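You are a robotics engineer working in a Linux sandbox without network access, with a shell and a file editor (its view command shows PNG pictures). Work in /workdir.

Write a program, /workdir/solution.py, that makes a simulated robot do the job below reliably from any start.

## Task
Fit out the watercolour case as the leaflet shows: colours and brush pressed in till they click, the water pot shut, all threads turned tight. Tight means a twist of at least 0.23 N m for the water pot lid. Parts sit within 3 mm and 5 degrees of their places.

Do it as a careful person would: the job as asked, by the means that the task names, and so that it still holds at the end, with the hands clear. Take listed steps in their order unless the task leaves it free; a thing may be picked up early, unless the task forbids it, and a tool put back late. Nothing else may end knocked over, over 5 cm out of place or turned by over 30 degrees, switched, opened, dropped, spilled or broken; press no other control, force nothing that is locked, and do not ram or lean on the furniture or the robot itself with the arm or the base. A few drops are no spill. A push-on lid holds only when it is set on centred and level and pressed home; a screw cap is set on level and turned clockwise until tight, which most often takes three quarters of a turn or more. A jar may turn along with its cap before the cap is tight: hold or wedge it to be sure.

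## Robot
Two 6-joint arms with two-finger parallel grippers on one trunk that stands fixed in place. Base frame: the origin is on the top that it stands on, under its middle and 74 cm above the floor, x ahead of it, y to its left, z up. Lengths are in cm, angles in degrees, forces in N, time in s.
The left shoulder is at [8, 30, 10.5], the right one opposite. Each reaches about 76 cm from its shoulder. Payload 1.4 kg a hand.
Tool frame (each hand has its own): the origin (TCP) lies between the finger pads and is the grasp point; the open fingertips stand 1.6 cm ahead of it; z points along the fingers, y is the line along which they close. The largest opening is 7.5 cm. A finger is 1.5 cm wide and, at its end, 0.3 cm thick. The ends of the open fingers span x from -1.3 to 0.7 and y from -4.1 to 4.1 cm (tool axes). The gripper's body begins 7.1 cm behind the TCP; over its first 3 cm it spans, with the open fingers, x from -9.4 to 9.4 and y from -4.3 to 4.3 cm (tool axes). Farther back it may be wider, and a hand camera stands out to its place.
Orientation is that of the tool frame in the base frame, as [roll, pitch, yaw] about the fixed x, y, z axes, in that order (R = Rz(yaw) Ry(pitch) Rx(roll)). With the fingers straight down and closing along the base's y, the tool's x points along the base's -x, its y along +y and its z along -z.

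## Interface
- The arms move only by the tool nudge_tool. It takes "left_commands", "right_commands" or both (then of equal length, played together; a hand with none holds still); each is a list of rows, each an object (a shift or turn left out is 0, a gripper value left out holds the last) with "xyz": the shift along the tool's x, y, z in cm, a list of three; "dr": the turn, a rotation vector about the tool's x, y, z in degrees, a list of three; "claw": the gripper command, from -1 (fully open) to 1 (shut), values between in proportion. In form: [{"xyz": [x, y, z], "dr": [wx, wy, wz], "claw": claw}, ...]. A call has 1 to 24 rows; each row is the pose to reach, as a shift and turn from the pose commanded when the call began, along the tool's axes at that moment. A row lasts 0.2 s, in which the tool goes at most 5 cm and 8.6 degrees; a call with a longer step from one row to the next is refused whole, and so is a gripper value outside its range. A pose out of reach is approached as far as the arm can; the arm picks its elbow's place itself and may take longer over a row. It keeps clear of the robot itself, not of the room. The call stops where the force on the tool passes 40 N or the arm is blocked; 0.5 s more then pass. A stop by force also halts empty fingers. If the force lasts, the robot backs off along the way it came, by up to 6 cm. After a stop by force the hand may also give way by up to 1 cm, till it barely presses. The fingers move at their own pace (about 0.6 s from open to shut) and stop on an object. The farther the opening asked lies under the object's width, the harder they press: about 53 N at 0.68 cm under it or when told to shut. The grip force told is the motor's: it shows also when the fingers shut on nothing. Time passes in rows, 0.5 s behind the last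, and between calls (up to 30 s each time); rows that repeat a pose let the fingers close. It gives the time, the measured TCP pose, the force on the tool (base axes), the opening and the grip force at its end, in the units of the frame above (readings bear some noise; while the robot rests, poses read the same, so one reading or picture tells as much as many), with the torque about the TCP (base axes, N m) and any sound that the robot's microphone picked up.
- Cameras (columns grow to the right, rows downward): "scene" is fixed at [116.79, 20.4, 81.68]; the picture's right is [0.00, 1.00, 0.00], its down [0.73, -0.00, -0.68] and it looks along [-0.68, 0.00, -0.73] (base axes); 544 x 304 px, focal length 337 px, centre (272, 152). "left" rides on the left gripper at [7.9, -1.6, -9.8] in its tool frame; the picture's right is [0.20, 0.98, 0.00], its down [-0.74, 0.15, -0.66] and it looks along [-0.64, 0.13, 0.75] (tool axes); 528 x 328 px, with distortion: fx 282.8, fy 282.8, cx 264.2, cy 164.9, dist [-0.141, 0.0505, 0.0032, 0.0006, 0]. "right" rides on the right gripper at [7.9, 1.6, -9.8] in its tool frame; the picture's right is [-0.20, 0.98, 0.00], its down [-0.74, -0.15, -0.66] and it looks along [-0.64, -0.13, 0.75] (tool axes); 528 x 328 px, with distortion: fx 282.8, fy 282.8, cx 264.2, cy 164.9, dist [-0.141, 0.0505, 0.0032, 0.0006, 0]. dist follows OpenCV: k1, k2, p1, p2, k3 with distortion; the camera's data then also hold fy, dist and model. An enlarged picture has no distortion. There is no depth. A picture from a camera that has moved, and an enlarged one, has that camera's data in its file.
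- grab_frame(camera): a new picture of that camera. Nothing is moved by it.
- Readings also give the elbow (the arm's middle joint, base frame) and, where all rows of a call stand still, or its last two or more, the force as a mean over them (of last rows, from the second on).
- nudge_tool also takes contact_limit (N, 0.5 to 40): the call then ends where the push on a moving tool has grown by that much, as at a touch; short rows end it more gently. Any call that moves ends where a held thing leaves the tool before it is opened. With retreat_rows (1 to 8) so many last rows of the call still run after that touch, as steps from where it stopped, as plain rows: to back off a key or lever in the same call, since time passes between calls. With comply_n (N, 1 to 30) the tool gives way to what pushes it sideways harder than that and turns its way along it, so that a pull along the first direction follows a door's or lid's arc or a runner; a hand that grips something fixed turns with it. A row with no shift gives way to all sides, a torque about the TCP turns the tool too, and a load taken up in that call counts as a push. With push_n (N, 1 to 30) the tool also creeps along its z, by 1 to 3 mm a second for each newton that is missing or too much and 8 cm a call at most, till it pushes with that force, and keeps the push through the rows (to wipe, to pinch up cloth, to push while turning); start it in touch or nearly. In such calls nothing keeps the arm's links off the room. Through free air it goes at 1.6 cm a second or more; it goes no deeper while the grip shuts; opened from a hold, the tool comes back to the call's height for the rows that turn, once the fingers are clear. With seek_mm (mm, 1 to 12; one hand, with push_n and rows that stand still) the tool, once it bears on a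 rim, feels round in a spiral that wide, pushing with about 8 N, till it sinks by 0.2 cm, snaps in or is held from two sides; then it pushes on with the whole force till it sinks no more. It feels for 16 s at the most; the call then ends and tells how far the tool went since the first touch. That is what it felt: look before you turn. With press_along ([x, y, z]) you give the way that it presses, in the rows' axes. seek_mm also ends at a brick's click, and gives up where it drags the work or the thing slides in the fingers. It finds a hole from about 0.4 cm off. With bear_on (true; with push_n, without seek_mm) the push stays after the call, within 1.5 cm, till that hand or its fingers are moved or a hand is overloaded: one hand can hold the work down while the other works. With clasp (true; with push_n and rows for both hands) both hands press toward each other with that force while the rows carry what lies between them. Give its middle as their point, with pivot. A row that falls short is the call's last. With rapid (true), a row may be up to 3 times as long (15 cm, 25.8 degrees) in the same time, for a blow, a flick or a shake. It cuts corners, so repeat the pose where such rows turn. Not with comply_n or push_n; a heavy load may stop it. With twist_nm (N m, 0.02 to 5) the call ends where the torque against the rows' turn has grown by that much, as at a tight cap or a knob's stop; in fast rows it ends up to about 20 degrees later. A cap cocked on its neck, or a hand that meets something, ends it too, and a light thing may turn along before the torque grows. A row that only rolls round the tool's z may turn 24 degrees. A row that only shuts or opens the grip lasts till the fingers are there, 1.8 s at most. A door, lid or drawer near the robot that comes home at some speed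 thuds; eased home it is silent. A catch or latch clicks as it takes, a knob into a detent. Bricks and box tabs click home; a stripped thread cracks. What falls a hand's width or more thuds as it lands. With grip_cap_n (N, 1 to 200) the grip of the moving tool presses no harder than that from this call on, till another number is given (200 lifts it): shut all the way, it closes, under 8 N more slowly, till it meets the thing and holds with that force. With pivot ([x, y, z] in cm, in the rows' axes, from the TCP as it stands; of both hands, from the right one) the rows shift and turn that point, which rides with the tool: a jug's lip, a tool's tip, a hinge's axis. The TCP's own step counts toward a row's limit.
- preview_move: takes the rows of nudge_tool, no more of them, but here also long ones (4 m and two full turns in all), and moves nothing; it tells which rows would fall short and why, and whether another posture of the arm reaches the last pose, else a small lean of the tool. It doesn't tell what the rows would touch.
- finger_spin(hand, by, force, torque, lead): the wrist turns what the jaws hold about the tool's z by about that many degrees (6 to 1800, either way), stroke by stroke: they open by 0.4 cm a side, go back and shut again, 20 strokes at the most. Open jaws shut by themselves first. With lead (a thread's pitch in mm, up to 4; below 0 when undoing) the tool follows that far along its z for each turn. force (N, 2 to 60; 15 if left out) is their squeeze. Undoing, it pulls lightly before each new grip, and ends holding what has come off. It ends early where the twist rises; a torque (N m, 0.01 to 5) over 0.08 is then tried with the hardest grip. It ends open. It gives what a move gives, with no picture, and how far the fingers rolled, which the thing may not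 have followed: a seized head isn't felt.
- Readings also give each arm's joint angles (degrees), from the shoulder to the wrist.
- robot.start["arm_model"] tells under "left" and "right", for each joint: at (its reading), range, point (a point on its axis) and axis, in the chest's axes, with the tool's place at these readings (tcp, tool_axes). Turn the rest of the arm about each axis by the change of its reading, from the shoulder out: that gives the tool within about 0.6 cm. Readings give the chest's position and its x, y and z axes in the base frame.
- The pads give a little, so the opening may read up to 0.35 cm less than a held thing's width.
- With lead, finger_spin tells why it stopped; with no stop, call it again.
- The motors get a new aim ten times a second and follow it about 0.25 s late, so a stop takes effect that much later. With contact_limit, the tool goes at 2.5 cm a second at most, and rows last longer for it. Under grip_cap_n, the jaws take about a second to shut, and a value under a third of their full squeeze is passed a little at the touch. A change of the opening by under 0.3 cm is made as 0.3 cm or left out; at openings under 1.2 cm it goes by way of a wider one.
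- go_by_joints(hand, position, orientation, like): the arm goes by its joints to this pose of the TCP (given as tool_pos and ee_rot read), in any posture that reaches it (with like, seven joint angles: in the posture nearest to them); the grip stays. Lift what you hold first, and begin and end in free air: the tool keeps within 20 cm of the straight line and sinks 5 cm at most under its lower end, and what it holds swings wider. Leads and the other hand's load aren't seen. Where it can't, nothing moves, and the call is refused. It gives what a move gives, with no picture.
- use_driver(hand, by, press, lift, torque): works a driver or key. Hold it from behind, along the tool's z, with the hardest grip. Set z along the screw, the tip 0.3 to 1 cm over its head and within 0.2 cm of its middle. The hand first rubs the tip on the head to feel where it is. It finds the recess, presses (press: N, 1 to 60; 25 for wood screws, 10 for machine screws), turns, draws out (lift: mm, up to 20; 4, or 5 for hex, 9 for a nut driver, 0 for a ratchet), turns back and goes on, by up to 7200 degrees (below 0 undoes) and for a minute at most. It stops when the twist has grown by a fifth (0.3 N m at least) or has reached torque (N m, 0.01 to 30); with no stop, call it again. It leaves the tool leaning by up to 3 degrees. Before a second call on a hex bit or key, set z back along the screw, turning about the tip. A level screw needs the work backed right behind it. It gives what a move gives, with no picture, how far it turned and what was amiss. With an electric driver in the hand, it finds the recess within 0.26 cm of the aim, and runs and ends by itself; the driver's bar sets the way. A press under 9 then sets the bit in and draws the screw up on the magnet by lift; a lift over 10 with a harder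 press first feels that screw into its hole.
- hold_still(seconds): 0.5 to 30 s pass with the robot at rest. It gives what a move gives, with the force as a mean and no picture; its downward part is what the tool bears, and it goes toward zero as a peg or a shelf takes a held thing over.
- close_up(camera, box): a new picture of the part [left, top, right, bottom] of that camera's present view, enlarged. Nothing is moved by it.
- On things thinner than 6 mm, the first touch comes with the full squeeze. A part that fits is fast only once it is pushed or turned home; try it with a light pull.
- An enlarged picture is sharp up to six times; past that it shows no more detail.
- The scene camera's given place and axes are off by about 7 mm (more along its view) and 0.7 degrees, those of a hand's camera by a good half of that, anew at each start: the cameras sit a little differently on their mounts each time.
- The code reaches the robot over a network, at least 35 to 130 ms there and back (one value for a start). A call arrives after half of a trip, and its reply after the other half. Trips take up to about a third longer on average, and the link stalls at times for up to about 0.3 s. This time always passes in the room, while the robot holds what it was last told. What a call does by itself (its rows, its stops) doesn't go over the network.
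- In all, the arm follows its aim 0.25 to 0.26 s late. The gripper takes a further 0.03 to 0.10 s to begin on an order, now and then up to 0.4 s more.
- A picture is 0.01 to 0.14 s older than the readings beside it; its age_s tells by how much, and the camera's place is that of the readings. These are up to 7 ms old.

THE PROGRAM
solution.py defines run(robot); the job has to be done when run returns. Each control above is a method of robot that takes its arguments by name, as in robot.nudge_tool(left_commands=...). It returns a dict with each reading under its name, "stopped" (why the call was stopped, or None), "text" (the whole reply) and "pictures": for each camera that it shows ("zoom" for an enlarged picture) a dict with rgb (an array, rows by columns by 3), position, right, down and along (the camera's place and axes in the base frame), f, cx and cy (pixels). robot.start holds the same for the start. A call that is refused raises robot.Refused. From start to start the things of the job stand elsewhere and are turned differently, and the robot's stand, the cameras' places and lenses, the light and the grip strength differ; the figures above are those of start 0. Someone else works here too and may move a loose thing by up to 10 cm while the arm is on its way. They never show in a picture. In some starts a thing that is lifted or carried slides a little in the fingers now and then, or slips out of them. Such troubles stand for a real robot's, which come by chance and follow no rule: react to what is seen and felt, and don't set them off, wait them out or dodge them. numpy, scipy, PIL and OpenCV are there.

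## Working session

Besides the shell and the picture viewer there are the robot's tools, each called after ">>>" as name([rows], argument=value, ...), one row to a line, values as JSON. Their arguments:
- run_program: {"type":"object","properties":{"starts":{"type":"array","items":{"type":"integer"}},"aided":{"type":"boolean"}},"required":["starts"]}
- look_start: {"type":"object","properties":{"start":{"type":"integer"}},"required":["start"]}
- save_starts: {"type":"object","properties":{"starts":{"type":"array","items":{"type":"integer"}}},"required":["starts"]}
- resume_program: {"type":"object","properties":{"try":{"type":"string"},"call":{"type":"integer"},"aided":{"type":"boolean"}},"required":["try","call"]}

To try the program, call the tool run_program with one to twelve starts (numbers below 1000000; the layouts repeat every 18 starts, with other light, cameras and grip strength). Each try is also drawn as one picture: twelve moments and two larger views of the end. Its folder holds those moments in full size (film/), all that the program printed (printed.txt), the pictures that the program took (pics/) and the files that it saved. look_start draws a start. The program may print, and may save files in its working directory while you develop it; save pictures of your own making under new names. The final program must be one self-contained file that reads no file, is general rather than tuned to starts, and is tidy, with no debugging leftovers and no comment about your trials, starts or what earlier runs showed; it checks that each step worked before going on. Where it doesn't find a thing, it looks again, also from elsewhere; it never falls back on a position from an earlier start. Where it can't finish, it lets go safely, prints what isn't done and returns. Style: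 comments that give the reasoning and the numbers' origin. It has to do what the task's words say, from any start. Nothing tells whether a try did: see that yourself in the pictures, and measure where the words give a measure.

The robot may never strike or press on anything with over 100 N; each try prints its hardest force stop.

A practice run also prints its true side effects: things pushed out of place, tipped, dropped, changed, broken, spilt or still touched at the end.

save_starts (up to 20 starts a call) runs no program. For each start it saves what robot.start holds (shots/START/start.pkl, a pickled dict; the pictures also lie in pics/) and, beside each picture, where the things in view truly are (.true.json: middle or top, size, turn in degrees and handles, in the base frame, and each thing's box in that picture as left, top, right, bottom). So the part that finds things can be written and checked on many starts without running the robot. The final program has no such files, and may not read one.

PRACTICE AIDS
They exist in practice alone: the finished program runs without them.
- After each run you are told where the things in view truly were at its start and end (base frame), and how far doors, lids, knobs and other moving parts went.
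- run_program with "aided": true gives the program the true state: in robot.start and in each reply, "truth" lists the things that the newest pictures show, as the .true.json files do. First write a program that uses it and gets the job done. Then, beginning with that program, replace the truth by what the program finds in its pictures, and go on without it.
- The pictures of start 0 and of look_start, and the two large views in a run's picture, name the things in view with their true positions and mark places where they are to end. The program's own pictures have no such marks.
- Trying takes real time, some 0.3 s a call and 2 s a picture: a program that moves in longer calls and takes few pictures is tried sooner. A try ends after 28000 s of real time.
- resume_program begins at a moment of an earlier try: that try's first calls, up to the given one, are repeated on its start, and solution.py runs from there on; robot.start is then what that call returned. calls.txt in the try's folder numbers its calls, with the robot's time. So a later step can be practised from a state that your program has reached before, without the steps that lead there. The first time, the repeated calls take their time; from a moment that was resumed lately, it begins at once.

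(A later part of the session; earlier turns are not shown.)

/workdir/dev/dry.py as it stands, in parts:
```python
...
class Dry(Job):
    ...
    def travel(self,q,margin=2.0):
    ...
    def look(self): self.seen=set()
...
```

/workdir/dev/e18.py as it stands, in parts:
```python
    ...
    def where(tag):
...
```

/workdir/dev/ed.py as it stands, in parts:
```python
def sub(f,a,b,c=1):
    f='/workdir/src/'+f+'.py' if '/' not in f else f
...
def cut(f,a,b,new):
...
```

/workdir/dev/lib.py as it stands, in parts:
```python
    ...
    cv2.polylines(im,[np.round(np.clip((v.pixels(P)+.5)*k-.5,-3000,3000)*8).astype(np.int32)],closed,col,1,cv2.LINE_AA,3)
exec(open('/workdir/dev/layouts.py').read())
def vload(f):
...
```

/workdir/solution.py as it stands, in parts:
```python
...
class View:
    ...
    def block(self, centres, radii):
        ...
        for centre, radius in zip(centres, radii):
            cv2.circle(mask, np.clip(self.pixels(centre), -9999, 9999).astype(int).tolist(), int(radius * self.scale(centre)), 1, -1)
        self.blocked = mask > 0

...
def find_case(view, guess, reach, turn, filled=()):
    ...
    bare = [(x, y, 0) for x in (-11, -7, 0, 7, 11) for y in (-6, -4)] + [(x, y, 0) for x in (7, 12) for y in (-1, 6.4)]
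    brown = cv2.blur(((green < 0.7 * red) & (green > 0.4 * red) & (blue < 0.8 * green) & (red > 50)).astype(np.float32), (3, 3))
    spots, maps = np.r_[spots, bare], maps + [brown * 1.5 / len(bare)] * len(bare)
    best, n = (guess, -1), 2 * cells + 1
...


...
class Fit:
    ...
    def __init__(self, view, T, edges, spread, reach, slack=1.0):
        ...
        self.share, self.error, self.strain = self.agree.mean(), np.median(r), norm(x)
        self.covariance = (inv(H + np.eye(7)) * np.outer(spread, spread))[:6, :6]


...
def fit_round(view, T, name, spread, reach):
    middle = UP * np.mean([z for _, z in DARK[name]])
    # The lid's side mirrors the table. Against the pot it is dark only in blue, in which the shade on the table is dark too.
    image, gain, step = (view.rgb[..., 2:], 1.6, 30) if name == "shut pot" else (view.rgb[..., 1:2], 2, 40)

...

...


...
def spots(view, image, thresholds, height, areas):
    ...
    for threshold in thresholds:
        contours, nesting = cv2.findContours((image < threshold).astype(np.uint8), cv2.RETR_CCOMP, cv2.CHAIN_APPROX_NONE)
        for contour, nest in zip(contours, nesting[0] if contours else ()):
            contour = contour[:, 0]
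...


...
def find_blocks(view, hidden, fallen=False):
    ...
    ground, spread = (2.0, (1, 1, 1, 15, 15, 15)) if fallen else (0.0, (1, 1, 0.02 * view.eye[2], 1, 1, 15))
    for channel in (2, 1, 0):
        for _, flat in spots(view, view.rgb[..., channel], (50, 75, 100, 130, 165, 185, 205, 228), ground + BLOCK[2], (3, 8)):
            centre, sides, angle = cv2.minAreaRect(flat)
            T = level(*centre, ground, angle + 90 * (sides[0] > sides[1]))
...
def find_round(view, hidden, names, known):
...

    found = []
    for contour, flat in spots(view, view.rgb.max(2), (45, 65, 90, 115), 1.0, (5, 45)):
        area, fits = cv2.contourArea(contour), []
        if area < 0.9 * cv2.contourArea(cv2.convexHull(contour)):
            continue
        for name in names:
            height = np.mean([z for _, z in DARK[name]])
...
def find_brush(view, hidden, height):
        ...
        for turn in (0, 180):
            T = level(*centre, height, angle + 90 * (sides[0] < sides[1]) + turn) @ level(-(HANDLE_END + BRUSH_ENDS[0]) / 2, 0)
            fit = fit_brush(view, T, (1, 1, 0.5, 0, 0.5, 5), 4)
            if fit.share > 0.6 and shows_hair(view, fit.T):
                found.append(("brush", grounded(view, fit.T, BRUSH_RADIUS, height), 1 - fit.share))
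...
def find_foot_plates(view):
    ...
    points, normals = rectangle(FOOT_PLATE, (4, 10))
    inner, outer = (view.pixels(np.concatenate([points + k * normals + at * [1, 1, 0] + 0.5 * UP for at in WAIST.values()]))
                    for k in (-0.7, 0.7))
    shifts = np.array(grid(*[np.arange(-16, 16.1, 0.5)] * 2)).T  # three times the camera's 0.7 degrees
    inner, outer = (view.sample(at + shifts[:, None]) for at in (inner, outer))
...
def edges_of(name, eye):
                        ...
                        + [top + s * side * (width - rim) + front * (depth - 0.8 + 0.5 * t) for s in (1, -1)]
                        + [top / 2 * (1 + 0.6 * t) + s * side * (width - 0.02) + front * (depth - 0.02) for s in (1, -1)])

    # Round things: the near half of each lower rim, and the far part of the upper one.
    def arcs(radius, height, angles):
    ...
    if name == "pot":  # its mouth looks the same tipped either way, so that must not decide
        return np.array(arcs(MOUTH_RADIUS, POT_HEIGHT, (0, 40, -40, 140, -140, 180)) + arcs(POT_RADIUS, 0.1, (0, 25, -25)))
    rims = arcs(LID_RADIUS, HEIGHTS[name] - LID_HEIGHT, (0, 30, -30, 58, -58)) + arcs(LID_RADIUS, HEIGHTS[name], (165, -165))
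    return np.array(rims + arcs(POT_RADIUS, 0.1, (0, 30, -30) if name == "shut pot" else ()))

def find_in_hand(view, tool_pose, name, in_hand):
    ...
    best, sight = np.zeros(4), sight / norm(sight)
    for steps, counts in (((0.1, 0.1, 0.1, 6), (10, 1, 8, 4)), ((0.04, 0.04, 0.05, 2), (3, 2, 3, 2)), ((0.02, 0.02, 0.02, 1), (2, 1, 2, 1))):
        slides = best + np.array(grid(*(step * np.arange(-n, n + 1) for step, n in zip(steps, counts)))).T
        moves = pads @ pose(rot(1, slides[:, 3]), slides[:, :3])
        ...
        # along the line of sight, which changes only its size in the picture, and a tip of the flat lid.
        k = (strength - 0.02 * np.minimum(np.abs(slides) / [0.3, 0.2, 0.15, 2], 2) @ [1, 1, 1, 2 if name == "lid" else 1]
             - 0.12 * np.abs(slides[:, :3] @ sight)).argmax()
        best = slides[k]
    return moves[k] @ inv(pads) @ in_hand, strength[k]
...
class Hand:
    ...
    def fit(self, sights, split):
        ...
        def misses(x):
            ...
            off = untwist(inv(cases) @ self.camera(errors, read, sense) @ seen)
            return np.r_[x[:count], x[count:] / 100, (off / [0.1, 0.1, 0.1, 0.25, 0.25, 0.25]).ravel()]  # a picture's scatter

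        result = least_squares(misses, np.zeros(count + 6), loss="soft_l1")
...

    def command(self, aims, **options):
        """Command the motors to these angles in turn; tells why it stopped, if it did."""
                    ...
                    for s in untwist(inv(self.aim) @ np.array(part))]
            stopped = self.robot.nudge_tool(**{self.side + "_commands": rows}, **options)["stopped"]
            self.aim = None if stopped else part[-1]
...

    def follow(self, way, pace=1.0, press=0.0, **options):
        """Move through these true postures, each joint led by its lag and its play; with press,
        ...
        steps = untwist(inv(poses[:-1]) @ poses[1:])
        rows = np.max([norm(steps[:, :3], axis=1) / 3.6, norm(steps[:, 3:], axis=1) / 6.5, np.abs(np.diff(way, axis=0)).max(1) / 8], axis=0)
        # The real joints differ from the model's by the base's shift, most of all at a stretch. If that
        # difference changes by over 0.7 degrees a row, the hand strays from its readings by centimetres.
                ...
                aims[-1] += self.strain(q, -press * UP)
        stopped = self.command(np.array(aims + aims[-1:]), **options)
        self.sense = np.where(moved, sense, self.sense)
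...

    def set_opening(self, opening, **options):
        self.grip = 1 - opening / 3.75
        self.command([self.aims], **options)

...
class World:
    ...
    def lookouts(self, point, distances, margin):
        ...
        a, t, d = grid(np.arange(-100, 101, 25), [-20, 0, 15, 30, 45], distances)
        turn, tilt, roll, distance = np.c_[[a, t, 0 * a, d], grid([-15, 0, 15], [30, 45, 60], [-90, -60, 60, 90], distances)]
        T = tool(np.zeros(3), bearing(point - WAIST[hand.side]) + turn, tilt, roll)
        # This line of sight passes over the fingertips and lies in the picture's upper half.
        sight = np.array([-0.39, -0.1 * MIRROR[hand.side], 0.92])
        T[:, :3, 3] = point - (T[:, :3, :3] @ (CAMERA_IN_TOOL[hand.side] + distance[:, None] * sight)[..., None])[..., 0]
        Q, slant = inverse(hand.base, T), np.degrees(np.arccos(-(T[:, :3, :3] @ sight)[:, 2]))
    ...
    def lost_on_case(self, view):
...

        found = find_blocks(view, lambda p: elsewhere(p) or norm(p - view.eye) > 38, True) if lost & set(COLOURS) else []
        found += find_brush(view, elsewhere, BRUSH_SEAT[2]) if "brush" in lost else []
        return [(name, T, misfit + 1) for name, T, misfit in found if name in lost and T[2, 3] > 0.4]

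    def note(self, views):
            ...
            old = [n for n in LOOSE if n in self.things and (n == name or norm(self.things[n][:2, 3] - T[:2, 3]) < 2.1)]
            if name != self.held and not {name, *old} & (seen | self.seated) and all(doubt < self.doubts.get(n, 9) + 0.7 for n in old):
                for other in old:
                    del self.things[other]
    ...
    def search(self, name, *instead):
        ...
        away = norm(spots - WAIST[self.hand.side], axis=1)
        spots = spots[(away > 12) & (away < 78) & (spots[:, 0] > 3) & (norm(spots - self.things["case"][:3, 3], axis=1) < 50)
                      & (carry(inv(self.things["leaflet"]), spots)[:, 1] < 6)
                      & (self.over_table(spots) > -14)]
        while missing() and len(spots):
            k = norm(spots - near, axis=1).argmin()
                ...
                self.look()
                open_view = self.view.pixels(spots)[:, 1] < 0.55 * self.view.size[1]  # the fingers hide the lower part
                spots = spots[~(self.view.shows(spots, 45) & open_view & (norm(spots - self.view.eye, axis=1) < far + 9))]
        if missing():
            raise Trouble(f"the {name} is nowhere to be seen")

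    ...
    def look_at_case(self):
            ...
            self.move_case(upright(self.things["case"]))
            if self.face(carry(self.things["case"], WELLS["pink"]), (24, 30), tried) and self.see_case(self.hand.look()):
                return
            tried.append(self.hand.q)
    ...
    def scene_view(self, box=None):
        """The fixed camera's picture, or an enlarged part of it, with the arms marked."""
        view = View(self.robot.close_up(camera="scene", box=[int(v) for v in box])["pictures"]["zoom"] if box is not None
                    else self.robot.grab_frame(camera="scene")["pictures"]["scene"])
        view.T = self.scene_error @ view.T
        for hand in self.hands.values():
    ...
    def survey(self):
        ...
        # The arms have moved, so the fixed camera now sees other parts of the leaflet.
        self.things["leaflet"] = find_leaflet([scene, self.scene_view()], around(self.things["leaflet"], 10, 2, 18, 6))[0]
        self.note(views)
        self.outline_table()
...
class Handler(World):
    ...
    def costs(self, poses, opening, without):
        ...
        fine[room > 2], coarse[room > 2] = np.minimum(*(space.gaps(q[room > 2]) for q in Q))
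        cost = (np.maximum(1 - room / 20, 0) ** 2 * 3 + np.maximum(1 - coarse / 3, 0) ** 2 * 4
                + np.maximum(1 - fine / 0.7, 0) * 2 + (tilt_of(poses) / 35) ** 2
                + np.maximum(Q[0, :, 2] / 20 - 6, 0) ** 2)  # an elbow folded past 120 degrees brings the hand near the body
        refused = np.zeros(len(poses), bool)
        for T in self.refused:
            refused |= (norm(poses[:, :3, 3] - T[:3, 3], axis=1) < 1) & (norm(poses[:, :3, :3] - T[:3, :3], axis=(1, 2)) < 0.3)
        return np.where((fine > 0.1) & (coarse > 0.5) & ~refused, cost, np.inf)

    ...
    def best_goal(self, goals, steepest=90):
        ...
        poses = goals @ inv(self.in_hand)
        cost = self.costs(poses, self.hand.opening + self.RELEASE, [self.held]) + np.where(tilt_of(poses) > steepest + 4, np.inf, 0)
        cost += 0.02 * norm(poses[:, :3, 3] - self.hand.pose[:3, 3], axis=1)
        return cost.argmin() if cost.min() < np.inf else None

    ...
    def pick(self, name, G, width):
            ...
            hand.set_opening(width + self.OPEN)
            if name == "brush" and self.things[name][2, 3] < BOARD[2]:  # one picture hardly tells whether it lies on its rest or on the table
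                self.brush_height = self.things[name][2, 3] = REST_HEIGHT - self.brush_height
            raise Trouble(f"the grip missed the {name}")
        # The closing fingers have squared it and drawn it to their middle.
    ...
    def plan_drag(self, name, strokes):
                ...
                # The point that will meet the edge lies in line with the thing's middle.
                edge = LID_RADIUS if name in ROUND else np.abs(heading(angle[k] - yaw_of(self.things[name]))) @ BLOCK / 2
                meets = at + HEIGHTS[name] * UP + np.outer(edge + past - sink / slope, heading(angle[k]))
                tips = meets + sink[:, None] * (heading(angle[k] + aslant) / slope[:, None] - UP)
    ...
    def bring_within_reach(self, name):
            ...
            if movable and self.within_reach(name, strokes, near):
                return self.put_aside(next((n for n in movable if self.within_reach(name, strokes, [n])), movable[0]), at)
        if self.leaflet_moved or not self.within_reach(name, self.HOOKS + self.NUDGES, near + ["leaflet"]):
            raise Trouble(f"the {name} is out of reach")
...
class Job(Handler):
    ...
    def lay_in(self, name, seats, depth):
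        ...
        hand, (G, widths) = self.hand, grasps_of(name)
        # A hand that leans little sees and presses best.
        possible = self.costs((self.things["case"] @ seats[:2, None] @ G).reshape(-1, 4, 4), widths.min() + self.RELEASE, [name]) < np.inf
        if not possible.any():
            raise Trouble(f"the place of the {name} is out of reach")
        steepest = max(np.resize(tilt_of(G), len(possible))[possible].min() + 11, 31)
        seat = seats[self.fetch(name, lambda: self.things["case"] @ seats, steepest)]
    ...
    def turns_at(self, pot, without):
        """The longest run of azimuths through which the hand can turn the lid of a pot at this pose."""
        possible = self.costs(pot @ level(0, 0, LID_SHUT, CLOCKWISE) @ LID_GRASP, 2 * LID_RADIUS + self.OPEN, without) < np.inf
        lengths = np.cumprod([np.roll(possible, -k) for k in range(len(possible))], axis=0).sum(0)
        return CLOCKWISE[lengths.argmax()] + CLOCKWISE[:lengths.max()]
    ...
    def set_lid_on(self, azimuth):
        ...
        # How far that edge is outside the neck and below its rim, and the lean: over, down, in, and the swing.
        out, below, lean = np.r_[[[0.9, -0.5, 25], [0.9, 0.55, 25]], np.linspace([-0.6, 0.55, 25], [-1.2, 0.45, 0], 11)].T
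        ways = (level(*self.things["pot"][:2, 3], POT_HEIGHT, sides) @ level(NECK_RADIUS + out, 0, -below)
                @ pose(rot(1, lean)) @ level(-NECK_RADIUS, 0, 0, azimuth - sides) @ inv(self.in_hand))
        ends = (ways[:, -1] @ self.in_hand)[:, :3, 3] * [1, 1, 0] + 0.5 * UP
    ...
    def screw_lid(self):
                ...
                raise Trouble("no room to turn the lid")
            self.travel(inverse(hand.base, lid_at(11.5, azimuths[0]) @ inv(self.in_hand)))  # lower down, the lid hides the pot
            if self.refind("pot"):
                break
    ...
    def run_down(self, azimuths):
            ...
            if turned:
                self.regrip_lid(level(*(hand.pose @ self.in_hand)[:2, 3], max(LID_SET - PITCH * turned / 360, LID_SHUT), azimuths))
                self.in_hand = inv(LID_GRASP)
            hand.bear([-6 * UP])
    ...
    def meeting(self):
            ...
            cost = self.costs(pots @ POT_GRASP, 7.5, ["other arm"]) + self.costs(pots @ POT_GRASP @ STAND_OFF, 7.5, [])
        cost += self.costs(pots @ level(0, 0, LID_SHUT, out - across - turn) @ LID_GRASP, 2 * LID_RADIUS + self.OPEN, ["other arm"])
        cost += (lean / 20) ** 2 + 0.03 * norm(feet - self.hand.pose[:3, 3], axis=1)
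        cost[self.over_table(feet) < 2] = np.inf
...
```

```bash
cd /workdir && cp -r src tmp/src_before_wrap && cat > tmp/wrap.py <<'EOF'
import sys; sys.path.insert(0,'/workdir/dev')
from ed import *
sub('c2_find','        self.covariance = (inv(H + np.eye(7)) * np.outer(spread, spread))[:6, :6]\n','')
sub('c2_find','for contour, flat in spots(view, view.rgb.max(2)','for contour, _ in spots(view, view.rgb.max(2)')
sub('f_hand','def command(self, aims, **options):','def command(self, aims):')
sub('f_hand','rows}, **options)["stopped"]','rows})["stopped"]')
sub('f_hand','press=0.0, **options):','press=0.0):')
sub('f_hand','aims[-1:]), **options)','aims[-1:]))')
sub('f_hand','def set_opening(self, opening, **options):','def set_opening(self, opening):')
sub('f_hand','self.command([self.aims], **options)','self.command([self.aims])')
sub('c1_view','''            cv2.circle(mask, np.clip(self.pixels(centre), -9999, 9999).astype(int).tolist(), int(radius * self.scale(centre)), 1, -1)
''','''            at = np.clip(self.pixels(centre), -9999, 9999).astype(int).tolist()
            cv2.circle(mask, at, int(radius * self.scale(centre)), 1, -1)
''')
sub('c2_find','''    brown = cv2.blur(((green < 0.7 * red) & (green > 0.4 * red) & (blue < 0.8 * green) & (red > 50)).astype(np.float32), (3, 3))
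''','''    brown = (green < 0.7 * red) & (green > 0.4 * red) & (blue < 0.8 * green) & (red > 50)
    brown = cv2.blur(brown.astype(np.float32), (3, 3))
''')
sub('c2_find','''    # The lid's side mirrors the table. Against the pot it is dark only in blue, in which the shade on the table is dark too.
''','''    # The lid's side mirrors the table. Against the pot it is dark only in blue; but in blue the
    # shade on the table is dark too, so what lies there is found in green.
''')
sub('c2_find','''        contours, nesting = cv2.findContours((image < threshold).astype(np.uint8), cv2.RETR_CCOMP, cv2.CHAIN_APPROX_NONE)
''','''        mask = (image < threshold).astype(np.uint8)
        contours, nesting = cv2.findContours(mask, cv2.RETR_CCOMP, cv2.CHAIN_APPROX_NONE)
''')
sub('c2_find','''    for channel in (2, 1, 0):
        for _, flat in spots(view, view.rgb[..., channel], (50, 75, 100, 130, 165, 185, 205, 228), ground + BLOCK[2], (3, 8)):
''','''    thresholds = (50, 75, 100, 130, 165, 185, 205, 228)  # each paint is darker than its rim in some channel
    for channel in (2, 1, 0):
        for _, flat in spots(view, view.rgb[..., channel], thresholds, ground + BLOCK[2], (3, 8)):
''')
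sub('c2_find','''            T = level(*centre, height, angle + 90 * (sides[0] < sides[1]) + turn) @ level(-(HANDLE_END + BRUSH_ENDS[0]) / 2, 0)
            fit = fit_brush(view, T, (1, 1, 0.5, 0, 0.5, 5), 4)
''','''            handle = level(*centre, height, angle + 90 * (sides[0] < sides[1]) + turn)
            fit = fit_brush(view, handle @ level(-(HANDLE_END + BRUSH_ENDS[0]) / 2, 0), (1, 1, 0.5, 0, 0.5, 5), 4)
''')
sub('c2_find','''    inner, outer = (view.pixels(np.concatenate([points + k * normals + at * [1, 1, 0] + 0.5 * UP for at in WAIST.values()]))
                    for k in (-0.7, 0.7))
''','''    middles = [at * [1, 1, 0] + 0.5 * UP for at in WAIST.values()]
    inner, outer = (view.pixels(np.concatenate([points + k * normals + at for at in middles])) for k in (-0.7, 0.7))
''')
sub('c3_held','''                        + [top / 2 * (1 + 0.6 * t) + s * side * (width - 0.02) + front * (depth - 0.02) for s in (1, -1)])
''','''                        + [top / 2 * (1 + 0.6 * t) + s * side * (width - 0.02) + front * (depth - 0.02)
                           for s in (1, -1)])
''')
sub('c3_held','''(0, 40, -40, 140, -140, 180)) + arcs(POT_RADIUS, 0.1, (0, 25, -25)))
''','''(0, 40, -40, 140, -140, 180))
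                        + arcs(POT_RADIUS, 0.1, (0, 25, -25)))
''')
sub('c3_held','''    rims = arcs(LID_RADIUS, HEIGHTS[name] - LID_HEIGHT, (0, 30, -30, 58, -58)) + arcs(LID_RADIUS, HEIGHTS[name], (165, -165))
''','''    rims = (arcs(LID_RADIUS, HEIGHTS[name] - LID_HEIGHT, (0, 30, -30, 58, -58))
            + arcs(LID_RADIUS, HEIGHTS[name], (165, -165)))
''')
sub('c3_held','''    for steps, counts in (((0.1, 0.1, 0.1, 6), (10, 1, 8, 4)), ((0.04, 0.04, 0.05, 2), (3, 2, 3, 2)), ((0.02, 0.02, 0.02, 1), (2, 1, 2, 1))):
''','''    # Ever finer grids of three shifts and the tip, each round the best of the one before.
    for steps, counts in (((0.1, 0.1, 0.1, 6), (10, 1, 8, 4)), ((0.04, 0.04, 0.05, 2), (3, 2, 3, 2)),
                          ((0.02, 0.02, 0.02, 1), (2, 1, 2, 1))):
''')
sub('c3_held','''        k = (strength - 0.02 * np.minimum(np.abs(slides) / [0.3, 0.2, 0.15, 2], 2) @ [1, 1, 1, 2 if name == "lid" else 1]
             - 0.12 * np.abs(slides[:, :3] @ sight)).argmax()
''','''        unlikely = np.minimum(np.abs(slides) / [0.3, 0.2, 0.15, 2], 2) @ [1, 1, 1, 2 if name == "lid" else 1]
        k = (strength - 0.02 * unlikely - 0.12 * np.abs(slides[:, :3] @ sight)).argmax()
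''')
sub('f_hand','''            return np.r_[x[:count], x[count:] / 100, (off / [0.1, 0.1, 0.1, 0.25, 0.25, 0.25]).ravel()]  # a picture's scatter
''','''            scatter = [0.1, 0.1, 0.1, 0.25, 0.25, 0.25]  # of the case's pose in one picture
            return np.r_[x[:count], x[count:] / 100, (off / scatter).ravel()]
''')
sub('f_hand','''        rows = np.max([norm(steps[:, :3], axis=1) / 3.6, norm(steps[:, 3:], axis=1) / 6.5, np.abs(np.diff(way, axis=0)).max(1) / 8], axis=0)
''','''        # At pace 1 a row takes three quarters of its limits, and turns no joint by over 8 degrees.
        rows = np.max([norm(steps[:, :3], axis=1) / 3.6, norm(steps[:, 3:], axis=1) / 6.5,
                       np.abs(np.diff(way, axis=0)).max(1) / 8], axis=0)
''')
sub('g_world','''        turn, tilt, roll, distance = np.c_[[a, t, 0 * a, d], grid([-15, 0, 15], [30, 45, 60], [-90, -60, 60, 90], distances)]
''','''        rolled = grid([-15, 0, 15], [30, 45, 60], [-90, -60, 60, 90], distances)
        turn, tilt, roll, away = np.c_[[a, t, 0 * a, d], rolled]
''')
sub('g_world','''(CAMERA_IN_TOOL[hand.side] + distance[:, None] * sight)''','''(CAMERA_IN_TOOL[hand.side] + away[:, None] * sight)''')
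sub('g_world','''        found = find_blocks(view, lambda p: elsewhere(p) or norm(p - view.eye) > 38, True) if lost & set(COLOURS) else []
        found += find_brush(view, elsewhere, BRUSH_SEAT[2]) if "brush" in lost else []
''','''        found = []
        if lost & set(COLOURS):
            found += find_blocks(view, lambda p: elsewhere(p) or norm(p - view.eye) > 38, fallen=True)
        if "brush" in lost:
            found += find_brush(view, elsewhere, BRUSH_SEAT[2])
''')
sub('g_world','''            if name != self.held and not {name, *old} & (seen | self.seated) and all(doubt < self.doubts.get(n, 9) + 0.7 for n in old):
''','''            if (name != self.held and not {name, *old} & (seen | self.seated)
                    and all(doubt < self.doubts.get(n, 9) + 0.7 for n in old)):
''')
sub('g_world','''        spots = spots[(away > 12) & (away < 78) & (spots[:, 0] > 3) & (norm(spots - self.things["case"][:3, 3], axis=1) < 50)
                      & (carry(inv(self.things["leaflet"]), spots)[:, 1] < 6)
                      & (self.over_table(spots) > -14)]
''','''        spots = spots[(away > 12) & (away < 78) & (spots[:, 0] > 3) & (self.over_table(spots) > -14)
                      & (norm(spots - self.things["case"][:3, 3], axis=1) < 50)
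                      & (carry(inv(self.things["leaflet"]), spots)[:, 1] < 6)]
''')
sub('g_world','''                open_view = self.view.pixels(spots)[:, 1] < 0.55 * self.view.size[1]  # the fingers hide the lower part
                spots = spots[~(self.view.shows(spots, 45) & open_view & (norm(spots - self.view.eye, axis=1) < far + 9))]
''','''                view = self.view
                open_view = view.pixels(spots)[:, 1] < 0.55 * view.size[1]  # the fingers hide the lower part
                spots = spots[~(view.shows(spots, 45) & open_view & (norm(spots - view.eye, axis=1) < far + 9))]
''')
sub('g_world','''            if self.face(carry(self.things["case"], WELLS["pink"]), (24, 30), tried) and self.see_case(self.hand.look()):
''','''            wells = carry(self.things["case"], WELLS["pink"])
            if self.face(wells, (24, 30), tried) and self.see_case(self.hand.look()):
''')
sub('g_world','''        view = View(self.robot.close_up(camera="scene", box=[int(v) for v in box])["pictures"]["zoom"] if box is not None
                    else self.robot.grab_frame(camera="scene")["pictures"]["scene"])
''','''        if box is None:
            view = View(self.robot.grab_frame(camera="scene")["pictures"]["scene"])
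        else:
            view = View(self.robot.close_up(camera="scene", box=[int(v) for v in box])["pictures"]["zoom"])
''')
sub('g_world','''        self.things["leaflet"] = find_leaflet([scene, self.scene_view()], around(self.things["leaflet"], 10, 2, 18, 6))[0]
''','''        guesses = around(self.things["leaflet"], 10, 2, 18, 6)
        self.things["leaflet"] = find_leaflet([scene, self.scene_view()], guesses)[0]
''')
sub('h_job','''        cost = (np.maximum(1 - room / 20, 0) ** 2 * 3 + np.maximum(1 - coarse / 3, 0) ** 2 * 4
                + np.maximum(1 - fine / 0.7, 0) * 2 + (tilt_of(poses) / 35) ** 2
                + np.maximum(Q[0, :, 2] / 20 - 6, 0) ** 2)  # an elbow folded past 120 degrees brings the hand near the body
''','''        # Costly are a joint within 20 degrees of its end, a gap under 3 cm (0.7 at the fingertips), a
        # leaning hand, and an elbow folded past 120 degrees, which brings the hand near the body.
        cost = (np.maximum(1 - room / 20, 0) ** 2 * 3 + np.maximum(1 - coarse / 3, 0) ** 2 * 4
                + np.maximum(1 - fine / 0.7, 0) * 2 + (tilt_of(poses) / 35) ** 2
                + np.maximum(Q[0, :, 2] / 20 - 6, 0) ** 2)
''')
sub('h_job','''            refused |= (norm(poses[:, :3, 3] - T[:3, 3], axis=1) < 1) & (norm(poses[:, :3, :3] - T[:3, :3], axis=(1, 2)) < 0.3)
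''','''            off = (poses - T)[:, :3]
            refused |= (norm(off[..., 3], axis=1) < 1) & (norm(off[..., :3], axis=(1, 2)) < 0.3)
''')
sub('h_job','''        cost = self.costs(poses, self.hand.opening + self.RELEASE, [self.held]) + np.where(tilt_of(poses) > steepest + 4, np.inf, 0)
''','''        cost = self.costs(poses, self.hand.opening + self.RELEASE, [self.held])
        cost[tilt_of(poses) > steepest + 4] = np.inf
''')
sub('h_job','''            if name == "brush" and self.things[name][2, 3] < BOARD[2]:  # one picture hardly tells whether it lies on its rest or on the table
''','''            if name == "brush" and self.things[name][2, 3] < BOARD[2]:
                # One picture hardly tells whether it lies on its rest or on the table, so try the other.
''')
sub('h_job','''                edge = LID_RADIUS if name in ROUND else np.abs(heading(angle[k] - yaw_of(self.things[name]))) @ BLOCK / 2
''','''                toward = heading(angle[k] - yaw_of(self.things[name]))
                edge = LID_RADIUS if name in ROUND else np.abs(toward) @ BLOCK / 2
''')
sub('h_job','''                return self.put_aside(next((n for n in movable if self.within_reach(name, strokes, [n])), movable[0]), at)
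''','''                in_the_way = (n for n in movable if self.within_reach(name, strokes, [n]))
                return self.put_aside(next(in_the_way, movable[0]), at)
''')
sub('i_job','''        # A hand that leans little sees and presses best.
        possible = self.costs((self.things["case"] @ seats[:2, None] @ G).reshape(-1, 4, 4), widths.min() + self.RELEASE, [name]) < np.inf
        if not possible.any():
            raise Trouble(f"the place of the {name} is out of reach")
''','''        poses = (self.things["case"] @ seats[:2, None] @ G).reshape(-1, 4, 4)
        possible = self.costs(poses, widths.min() + self.RELEASE, [name]) < np.inf
        if not possible.any():
            raise Trouble(f"the place of the {name} is out of reach")
        # A hand that leans little sees and presses best.
''')
sub('i_job','''        possible = self.costs(pot @ level(0, 0, LID_SHUT, CLOCKWISE) @ LID_GRASP, 2 * LID_RADIUS + self.OPEN, without) < np.inf
''','''        poses = pot @ level(0, 0, LID_SHUT, CLOCKWISE) @ LID_GRASP
        possible = self.costs(poses, 2 * LID_RADIUS + self.OPEN, without) < np.inf
''')
sub('i_job','''        out, below, lean = np.r_[[[0.9, -0.5, 25], [0.9, 0.55, 25]], np.linspace([-0.6, 0.55, 25], [-1.2, 0.45, 0], 11)].T
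''','''        out, below, lean = np.r_[[[0.9, -0.5, 25], [0.9, 0.55, 25]],
                                 np.linspace([-0.6, 0.55, 25], [-1.2, 0.45, 0], 11)].T
''')
sub('i_job','''            self.travel(inverse(hand.base, lid_at(11.5, azimuths[0]) @ inv(self.in_hand)))  # lower down, the lid hides the pot
''','''            # Lower down than this, the lid hides the pot.
            self.travel(inverse(hand.base, lid_at(11.5, azimuths[0]) @ inv(self.in_hand)))
''')
sub('i_job','''                self.regrip_lid(level(*(hand.pose @ self.in_hand)[:2, 3], max(LID_SET - PITCH * turned / 360, LID_SHUT), azimuths))
''','''                height = max(LID_SET - PITCH * turned / 360, LID_SHUT)
                self.regrip_lid(level(*(hand.pose @ self.in_hand)[:2, 3], height, azimuths))
''')
sub('i_job','''        cost += self.costs(pots @ level(0, 0, LID_SHUT, out - across - turn) @ LID_GRASP, 2 * LID_RADIUS + self.OPEN, ["other arm"])
''','''        lids = pots @ level(0, 0, LID_SHUT, out - across - turn)
        cost += self.costs(lids @ LID_GRASP, 2 * LID_RADIUS + self.OPEN, ["other arm"])
''')
EOF
./py tmp/wrap.py && ./mkfinal && awk 'length>120 {print FNR":"length}' solution.py; python3 -m pyflakes solution.py 2>&1 | head; wc -l solution.py; grep -n "DEBUG" solution.py; cat mk; ./mk dev/log.py >/dev/null; timeout 400 ./py dev/dry.py 0 9 2>&1 | tail -12; ./mkfinal; tail -20 solution.py
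```

```text
python3.13: No module named pyflakes
2273 solution.py
#!/bin/sh
cd /workdir; cat src/*.py "$@" > solution.py; python3 -m pyflakes solution.py 2>/dev/null; python3 -m py_compile solution.py
0 drag pink r64 t42 L8; pink t35; brown t40; down brown; drag blue r76 t72 L4; drag blue r73 t69 L12; blue t40; down blue; down pot; lid t40; down lid; turns 22; down shut pot (3s)
9 LEAFLET True; pink t45; down pink; drag blue r73 t69 L12; blue t40; down blue; down pot; lid t45; down lid; turns 23; down shut pot (12s)
            self.set_down(self.free_spots(self.held))
        self.tuck()


def run(robot):
    job = Job(robot)
    if not job.attempt(job.survey):
        print("Not done: the case was not found, so nothing is fitted.")
        return
    # What fails at first gets a second turn, when the table is emptier.
    for name in 2 * ORDER + 2 * ["brush"]:
        if name not in job.seated:
            job.attempt(job.click_in, name)
    if job.attempt(job.ready_other_hand) and job.attempt(job.shut_pot):
        job.attempt(job.seat_pot)
    job.attempt(job.clear_off)
    undone = [name for name in ORDER + ["brush", "shut pot"] if name not in job.seated]
    if not job.tight:
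        print("Not done: the pot's lid is not on tight.")
    print("Not in place: " + ", ".join(undone) if undone else "All parts are in place.")
```

```bash
cd /workdir && cat > tmp/undef.py <<'EOF'
import symtable, builtins, ast
src=open('/workdir/solution.py').read()
top=symtable.symtable(src,'s','exec')
defined={s.get_name() for s in top.get_symbols() if s.is_assigned() or s.is_imported() or s.is_namespace()}
used=set()
def walk(t):
    for s in t.get_symbols():
        if s.is_global() and s.is_referenced():
            used.add(s.get_name())
            if s.get_name() not in defined and not hasattr(builtins,s.get_name()): print('undefined',t.get_name(),s.get_name())
    for c in t.get_children(): walk(c)
walk(top)
print('unused globals', defined-used)
tree=ast.parse(src)
attrs={n.attr for n in ast.walk(tree) if isinstance(n,ast.Attribute) and isinstance(n.ctx,ast.Load)}
meths={f.name for c in ast.walk(tree) if isinstance(c,ast.ClassDef) for f in c.body if isinstance(f,ast.FunctionDef)}
stores={n.attr for n in ast.walk(tree) if isinstance(n,ast.Attribute) and isinstance(n.ctx,ast.Store)}
print('unused methods',meths-attrs,'unused attrs',stores-attrs)
EOF
./py tmp/undef.py; md5sum solution.py; cp solution.py tmp/final_v1.py
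```

```text
unused globals {'run'}
unused methods {'__getattr__'} unused attrs set()
8d7599046c6634c7b825e59b78241d97  solution.py
```

>>> run_program(starts=[300,301,302,303], aided=false)

```text
start 300: the program ran to its end; ended at 1102 s after 943 calls; force stops 0; side effects: none; picture: runs/066_start300/film.png
truly, at the start (base frame, cm): watercolour case middle [49.1, 33.9, 1.5], turned 70.0 degrees; water pot middle [56.2, 57.6, 2.2], turned 36.0 degrees; watercolour block middle [35.4, 16.2, 0.8], turned 56.0 degrees; watercolour block middle [20.7, 11.4, 0.8], turned 53.0 degrees; watercolour block middle [21.7, 32.4, 0.8], turned 77.0 degrees; watercolour block middle [70.4, 50.8, 0.8], turned 31.0 degrees; watercolour block middle [80.2, 47.3, 0.8], turned 78.0 degrees; watercolour block middle [40.6, 12.9, 0.8], turned 20.0 degrees; watercolour block middle [70.8, 41.1, 0.8], turned 43.0 degrees; watercolour block middle [30.1, 1.1, 0.8], turned -6.0 degrees; water pot lid middle [66.5, 56.9, 0.7], turned -145.0 degrees; travel brush middle [40.8, 51.4, 1.8], turned 57.0 degrees; brush rest middle [40.4, 50.9, 0.9], turned 57.0 degrees; watercolour leaflet middle [29.4, 66.7, 13.3], turned 49.0 degrees
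truly, at the end (base frame, cm): watercolour case middle [49.1, 33.9, 1.5], turned 70.0 degrees; water pot middle [36.1, 38.3, 2.2], turned 96.0 degrees; watercolour block middle [41.1, 25.2, 1.9], turned -110.0 degrees; watercolour block middle [42.5, 28.9, 1.9], turned 70.0 degrees; watercolour block middle [43.8, 32.5, 1.9], turned 70.0 degrees; watercolour block middle [45.2, 36.2, 1.9], turned 69.0 degrees; watercolour block middle [46.6, 39.8, 1.9], turned 70.0 degrees; watercolour block middle [46.0, 23.4, 1.9], turned 69.0 degrees; watercolour block middle [47.4, 27.1, 1.9], turned 70.0 degrees; watercolour block middle [48.7, 30.7, 1.9], turned 70.0 degrees; watercolour block middle [50.1, 34.4, 1.9], turned 70.0 degrees; watercolour block middle [51.4, 38.0, 1.9], turned 69.0 degrees; water pot lid middle [59.5, 53.7, 2.1], turned -92.0 degrees; travel brush middle [54.3, 31.8, 2.7], turned 70.0 degrees
truly, parts that move: etching press drive gear turns from 0 (shut) to 360 (open) degrees: 0 at the start, 0 to 0 on the way, 0 at the end
shut_pot: the lid is nowhere to be seen
shut_pot: the lid is nowhere to be seen
shut_pot: the lid is nowhere to be seen
shut_pot: the lid is nowhere to be seen
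shut_pot: the lid is nowhere to be seen
shut_pot: the lid is nowhere to be seen
Not done: the pot's lid is not on tight.
Not in place: shut pot

start 301: the program ran to its end; ended at 713 s after 547 calls; force stops 0; side effects: none; picture: runs/066_start301/film.png
truly, at the start (base frame, cm): watercolour case middle [42.7, -32.5, 1.5], turned -36.0 degrees; water pot middle [63.4, -42.1, 2.2], turned -43.0 degrees; watercolour block middle [19.9, -31.9, 0.8], turned -97.0 degrees; watercolour block middle [24.6, 1.1, 0.8], turned -66.0 degrees; watercolour block middle [26.9, -10.9, 0.8], turned -20.0 degrees; watercolour block middle [49.2, -57.5, 0.8], turned -31.0 degrees; watercolour block middle [36.6, -12.8, 0.8], turned -77.0 degrees; watercolour block middle [57.4, -63.7, 0.8], turned -77.0 degrees; watercolour block middle [17.9, -26.3, 0.8], turned -41.0 degrees; watercolour block middle [27.9, -16.6, 0.8], turned -56.0 degrees; watercolour block middle [39.5, -52.5, 0.8], turned -84.0 degrees; watercolour block middle [26.9, -3.6, 0.8], turned -53.0 degrees; water pot lid middle [64.9, -53.7, 0.7], turned 142.0 degrees; travel brush middle [59.7, -28.6, 1.8], turned -35.0 degrees; etching press drive gear middle [44.0, 36.9, 7.0], turned to 0.0 degrees (shut 0.0, open 360.0); etching press roller middle [59.1, 52.0, 16.3], turned to 0.0 degrees (shut 0.0, open 360.0)
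truly, at the end (base frame, cm): watercolour case middle [42.7, -32.4, 1.5], turned -36.0 degrees; water pot middle [52.4, -36.3, 3.8], turned -2.0 degrees; watercolour block middle [36.5, -22.5, 1.9], turned 144.0 degrees; watercolour block middle [39.6, -24.8, 1.9], turned 145.0 degrees; watercolour block middle [42.8, -27.1, 1.9], turned -36.0 degrees; watercolour block middle [45.9, -29.3, 1.9], turned -36.0 degrees; watercolour block middle [49.1, -31.6, 1.9], turned 145.0 degrees; watercolour block middle [33.4, -26.7, 1.9], turned -36.0 degrees; watercolour block middle [36.6, -29.0, 1.9], turned -35.0 degrees; watercolour block middle [39.7, -31.3, 1.9], turned -35.0 degrees; watercolour block middle [42.9, -33.6, 1.9], turned -37.0 degrees; watercolour block middle [46.0, -35.8, 1.9], turned -37.0 degrees; water pot lid middle [52.4, -36.3, 5.9], turned 25.0 degrees; travel brush middle [39.3, -36.9, 2.7], turned -36.0 degrees; etching press drive gear middle [44.0, 36.9, 7.0], turned to 0.0 degrees (shut 0.0, open 360.0)
truly, parts that move: etching press drive gear turns from 0 (shut) to 360 (open) degrees: 0 at the start, 0 to 0 on the way, 0 at the end; etching press roller turns from 0 (shut) to 360 (open) degrees: 0 at the start, 0 to 0 on the way, 0 at the end
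click_in: the purple doesn't go into its place
All parts are in place.

start 302: the program ran to its end; ended at 842 s after 604 calls; force stops 0; side effects: none; picture: runs/066_start302/film.png
truly, at the start (base frame, cm): watercolour case middle [48.3, -39.6, 1.5], turned -48.0 degrees; water pot middle [69.9, -42.1, 2.2], turned -45.0 degrees; watercolour block middle [31.2, -30.9, 0.8], turned -80.0 degrees; watercolour block middle [30.2, -12.7, 0.8], turned -6.0 degrees; watercolour block middle [34.7, -20.0, 0.8], turned -26.0 degrees; watercolour block middle [51.4, -60.3, 0.8], turned -49.0 degrees; watercolour block middle [44.4, -18.4, 0.8], turned -45.0 degrees; watercolour block middle [66.0, -68.0, 0.8], turned -73.0 degrees; watercolour block middle [22.1, -29.2, 0.8], turned -45.0 degrees; watercolour block middle [35.9, -27.4, 0.8], turned -63.0 degrees; watercolour block middle [47.3, -58.2, 0.8], turned -48.0 degrees; watercolour block middle [18.8, -25.4, 0.8], turned -49.0 degrees; water pot lid middle [61.8, -53.0, 0.7], turned 128.0 degrees; travel brush middle [54.0, -25.1, 1.8], turned -38.0 degrees; etching press drive gear middle [51.1, 29.8, 7.0], turned to 0.0 degrees (shut 0.0, open 360.0); etching press roller middle [66.2, 45.0, 16.3], turned to 0.0 degrees (shut 0.0, open 360.0)
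truly, at the end (base frame, cm): watercolour case middle [48.2, -39.6, 1.5], turned -48.0 degrees; water pot middle [56.9, -45.4, 3.8], turned 40.0 degrees; watercolour block middle [44.2, -28.6, 1.9], turned -48.0 degrees; watercolour block middle [46.8, -31.5, 1.9], turned -48.0 degrees; watercolour block middle [49.4, -34.4, 1.9], turned -48.0 degrees; watercolour block middle [52.0, -37.3, 1.9], turned -48.0 degrees; watercolour block middle [54.6, -40.2, 1.9], turned -48.0 degrees; watercolour block middle [40.3, -32.0, 1.9], turned -49.0 degrees; watercolour block middle [43.0, -34.9, 1.9], turned -49.0 degrees; watercolour block middle [45.6, -37.8, 1.9], turned -48.0 degrees; watercolour block middle [48.2, -40.7, 1.9], turned -48.0 degrees; watercolour block middle [50.8, -43.6, 1.9], turned -48.0 degrees; water pot lid middle [56.9, -45.4, 5.9], turned -174.0 degrees; travel brush middle [44.0, -43.2, 2.7], turned -48.0 degrees; etching press drive gear middle [51.1, 29.8, 7.0], turned to 0.0 degrees (shut 0.0, open 360.0); brush rest middle [53.5, -24.7, 0.9], turned -38.0 degrees
truly, parts that move: etching press drive gear turns from 0 (shut) to 360 (open) degrees: 0 at the start, 0 to 0 on the way, 0 at the end; etching press roller turns from 0 (shut) to 360 (open) degrees: 0 at the start, 0 to 0 on the way, 0 at the end
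All parts are in place.

start 303: the program ran to its end; ended at 963 s after 693 calls; force stops 0; side effects: none; picture: runs/066_start303/film.png
truly, at the start (base frame, cm): watercolour case middle [48.3, 27.1, 1.5], turned 63.0 degrees; water pot middle [55.7, 50.7, 2.2], turned 52.0 degrees; watercolour block middle [37.5, 5.9, 0.8], turned 33.0 degrees; watercolour block middle [19.3, 8.9, 0.8], turned 61.0 degrees; watercolour block middle [22.9, 12.8, 0.8], turned 79.0 degrees; watercolour block middle [71.1, 35.0, 0.8], turned 64.0 degrees; watercolour block middle [25.2, 21.4, 0.8], turned 56.0 degrees; watercolour block middle [71.9, 47.0, 0.8], turned 31.0 degrees; watercolour block middle [30.2, 4.2, 0.8], turned 50.0 degrees; watercolour block middle [32.3, 12.0, 0.8], turned 73.0 degrees; watercolour block middle [62.0, 45.7, 0.8], turned 58.0 degrees; watercolour block middle [28.8, 16.6, 0.8], turned 24.0 degrees; water pot lid middle [63.3, 58.0, 0.7], turned -149.0 degrees; travel brush middle [38.4, 39.7, 1.8], turned 40.0 degrees; watercolour leaflet middle [30.4, 53.5, 13.3], turned 47.0 degrees; brush rest middle [37.9, 39.3, 0.9], turned 40.0 degrees
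truly, at the end (base frame, cm): watercolour case middle [52.6, 19.5, 1.5], turned 62.0 degrees; water pot middle [55.0, 29.7, 3.8], turned 79.0 degrees; watercolour block middle [43.6, 11.9, 1.9], turned 62.0 degrees; watercolour block middle [45.5, 15.4, 1.9], turned 62.0 degrees; watercolour block middle [47.3, 18.8, 1.9], turned 62.0 degrees; watercolour block middle [49.1, 22.3, 1.9], turned 62.0 degrees; watercolour block middle [50.9, 25.7, 1.9], turned -118.0 degrees; watercolour block middle [48.2, 9.5, 1.9], turned 62.0 degrees; watercolour block middle [50.1, 13.0, 1.9], turned 63.0 degrees; watercolour block middle [51.9, 16.4, 1.9], turned 62.0 degrees; watercolour block middle [53.7, 19.9, 1.9], turned 62.0 degrees; watercolour block middle [55.5, 23.3, 1.9], turned 63.0 degrees; water pot lid middle [55.0, 29.7, 5.9], turned 119.0 degrees; travel brush middle [38.4, 39.7, 1.8], turned 40.0 degrees; brush rest middle [37.9, 39.3, 0.9], turned 40.0 degrees; watercolour leaflet middle [28.5, 55.9, 13.3], turned 40.0 degrees
click_in: the place of the brush is out of reach
click_in: the place of the brush is out of reach
click_in: the place of the brush is out of reach
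click_in: the place of the brush is out of reach
click_in: the place of the brush is out of reach
click_in: the place of the brush is out of reach
click_in: the place of the brush is out of reach
click_in: the place of the brush is out of reach
click_in: the place of the brush is out of reach
click_in: the place of the brush is out of reach
click_in: the place of the brush is out of reach
click_in: the place of the brush is out of reach
shut_pot: the way leaves the arm's reach
shut_pot: the other hand missed the pot
Not in place: brush
```

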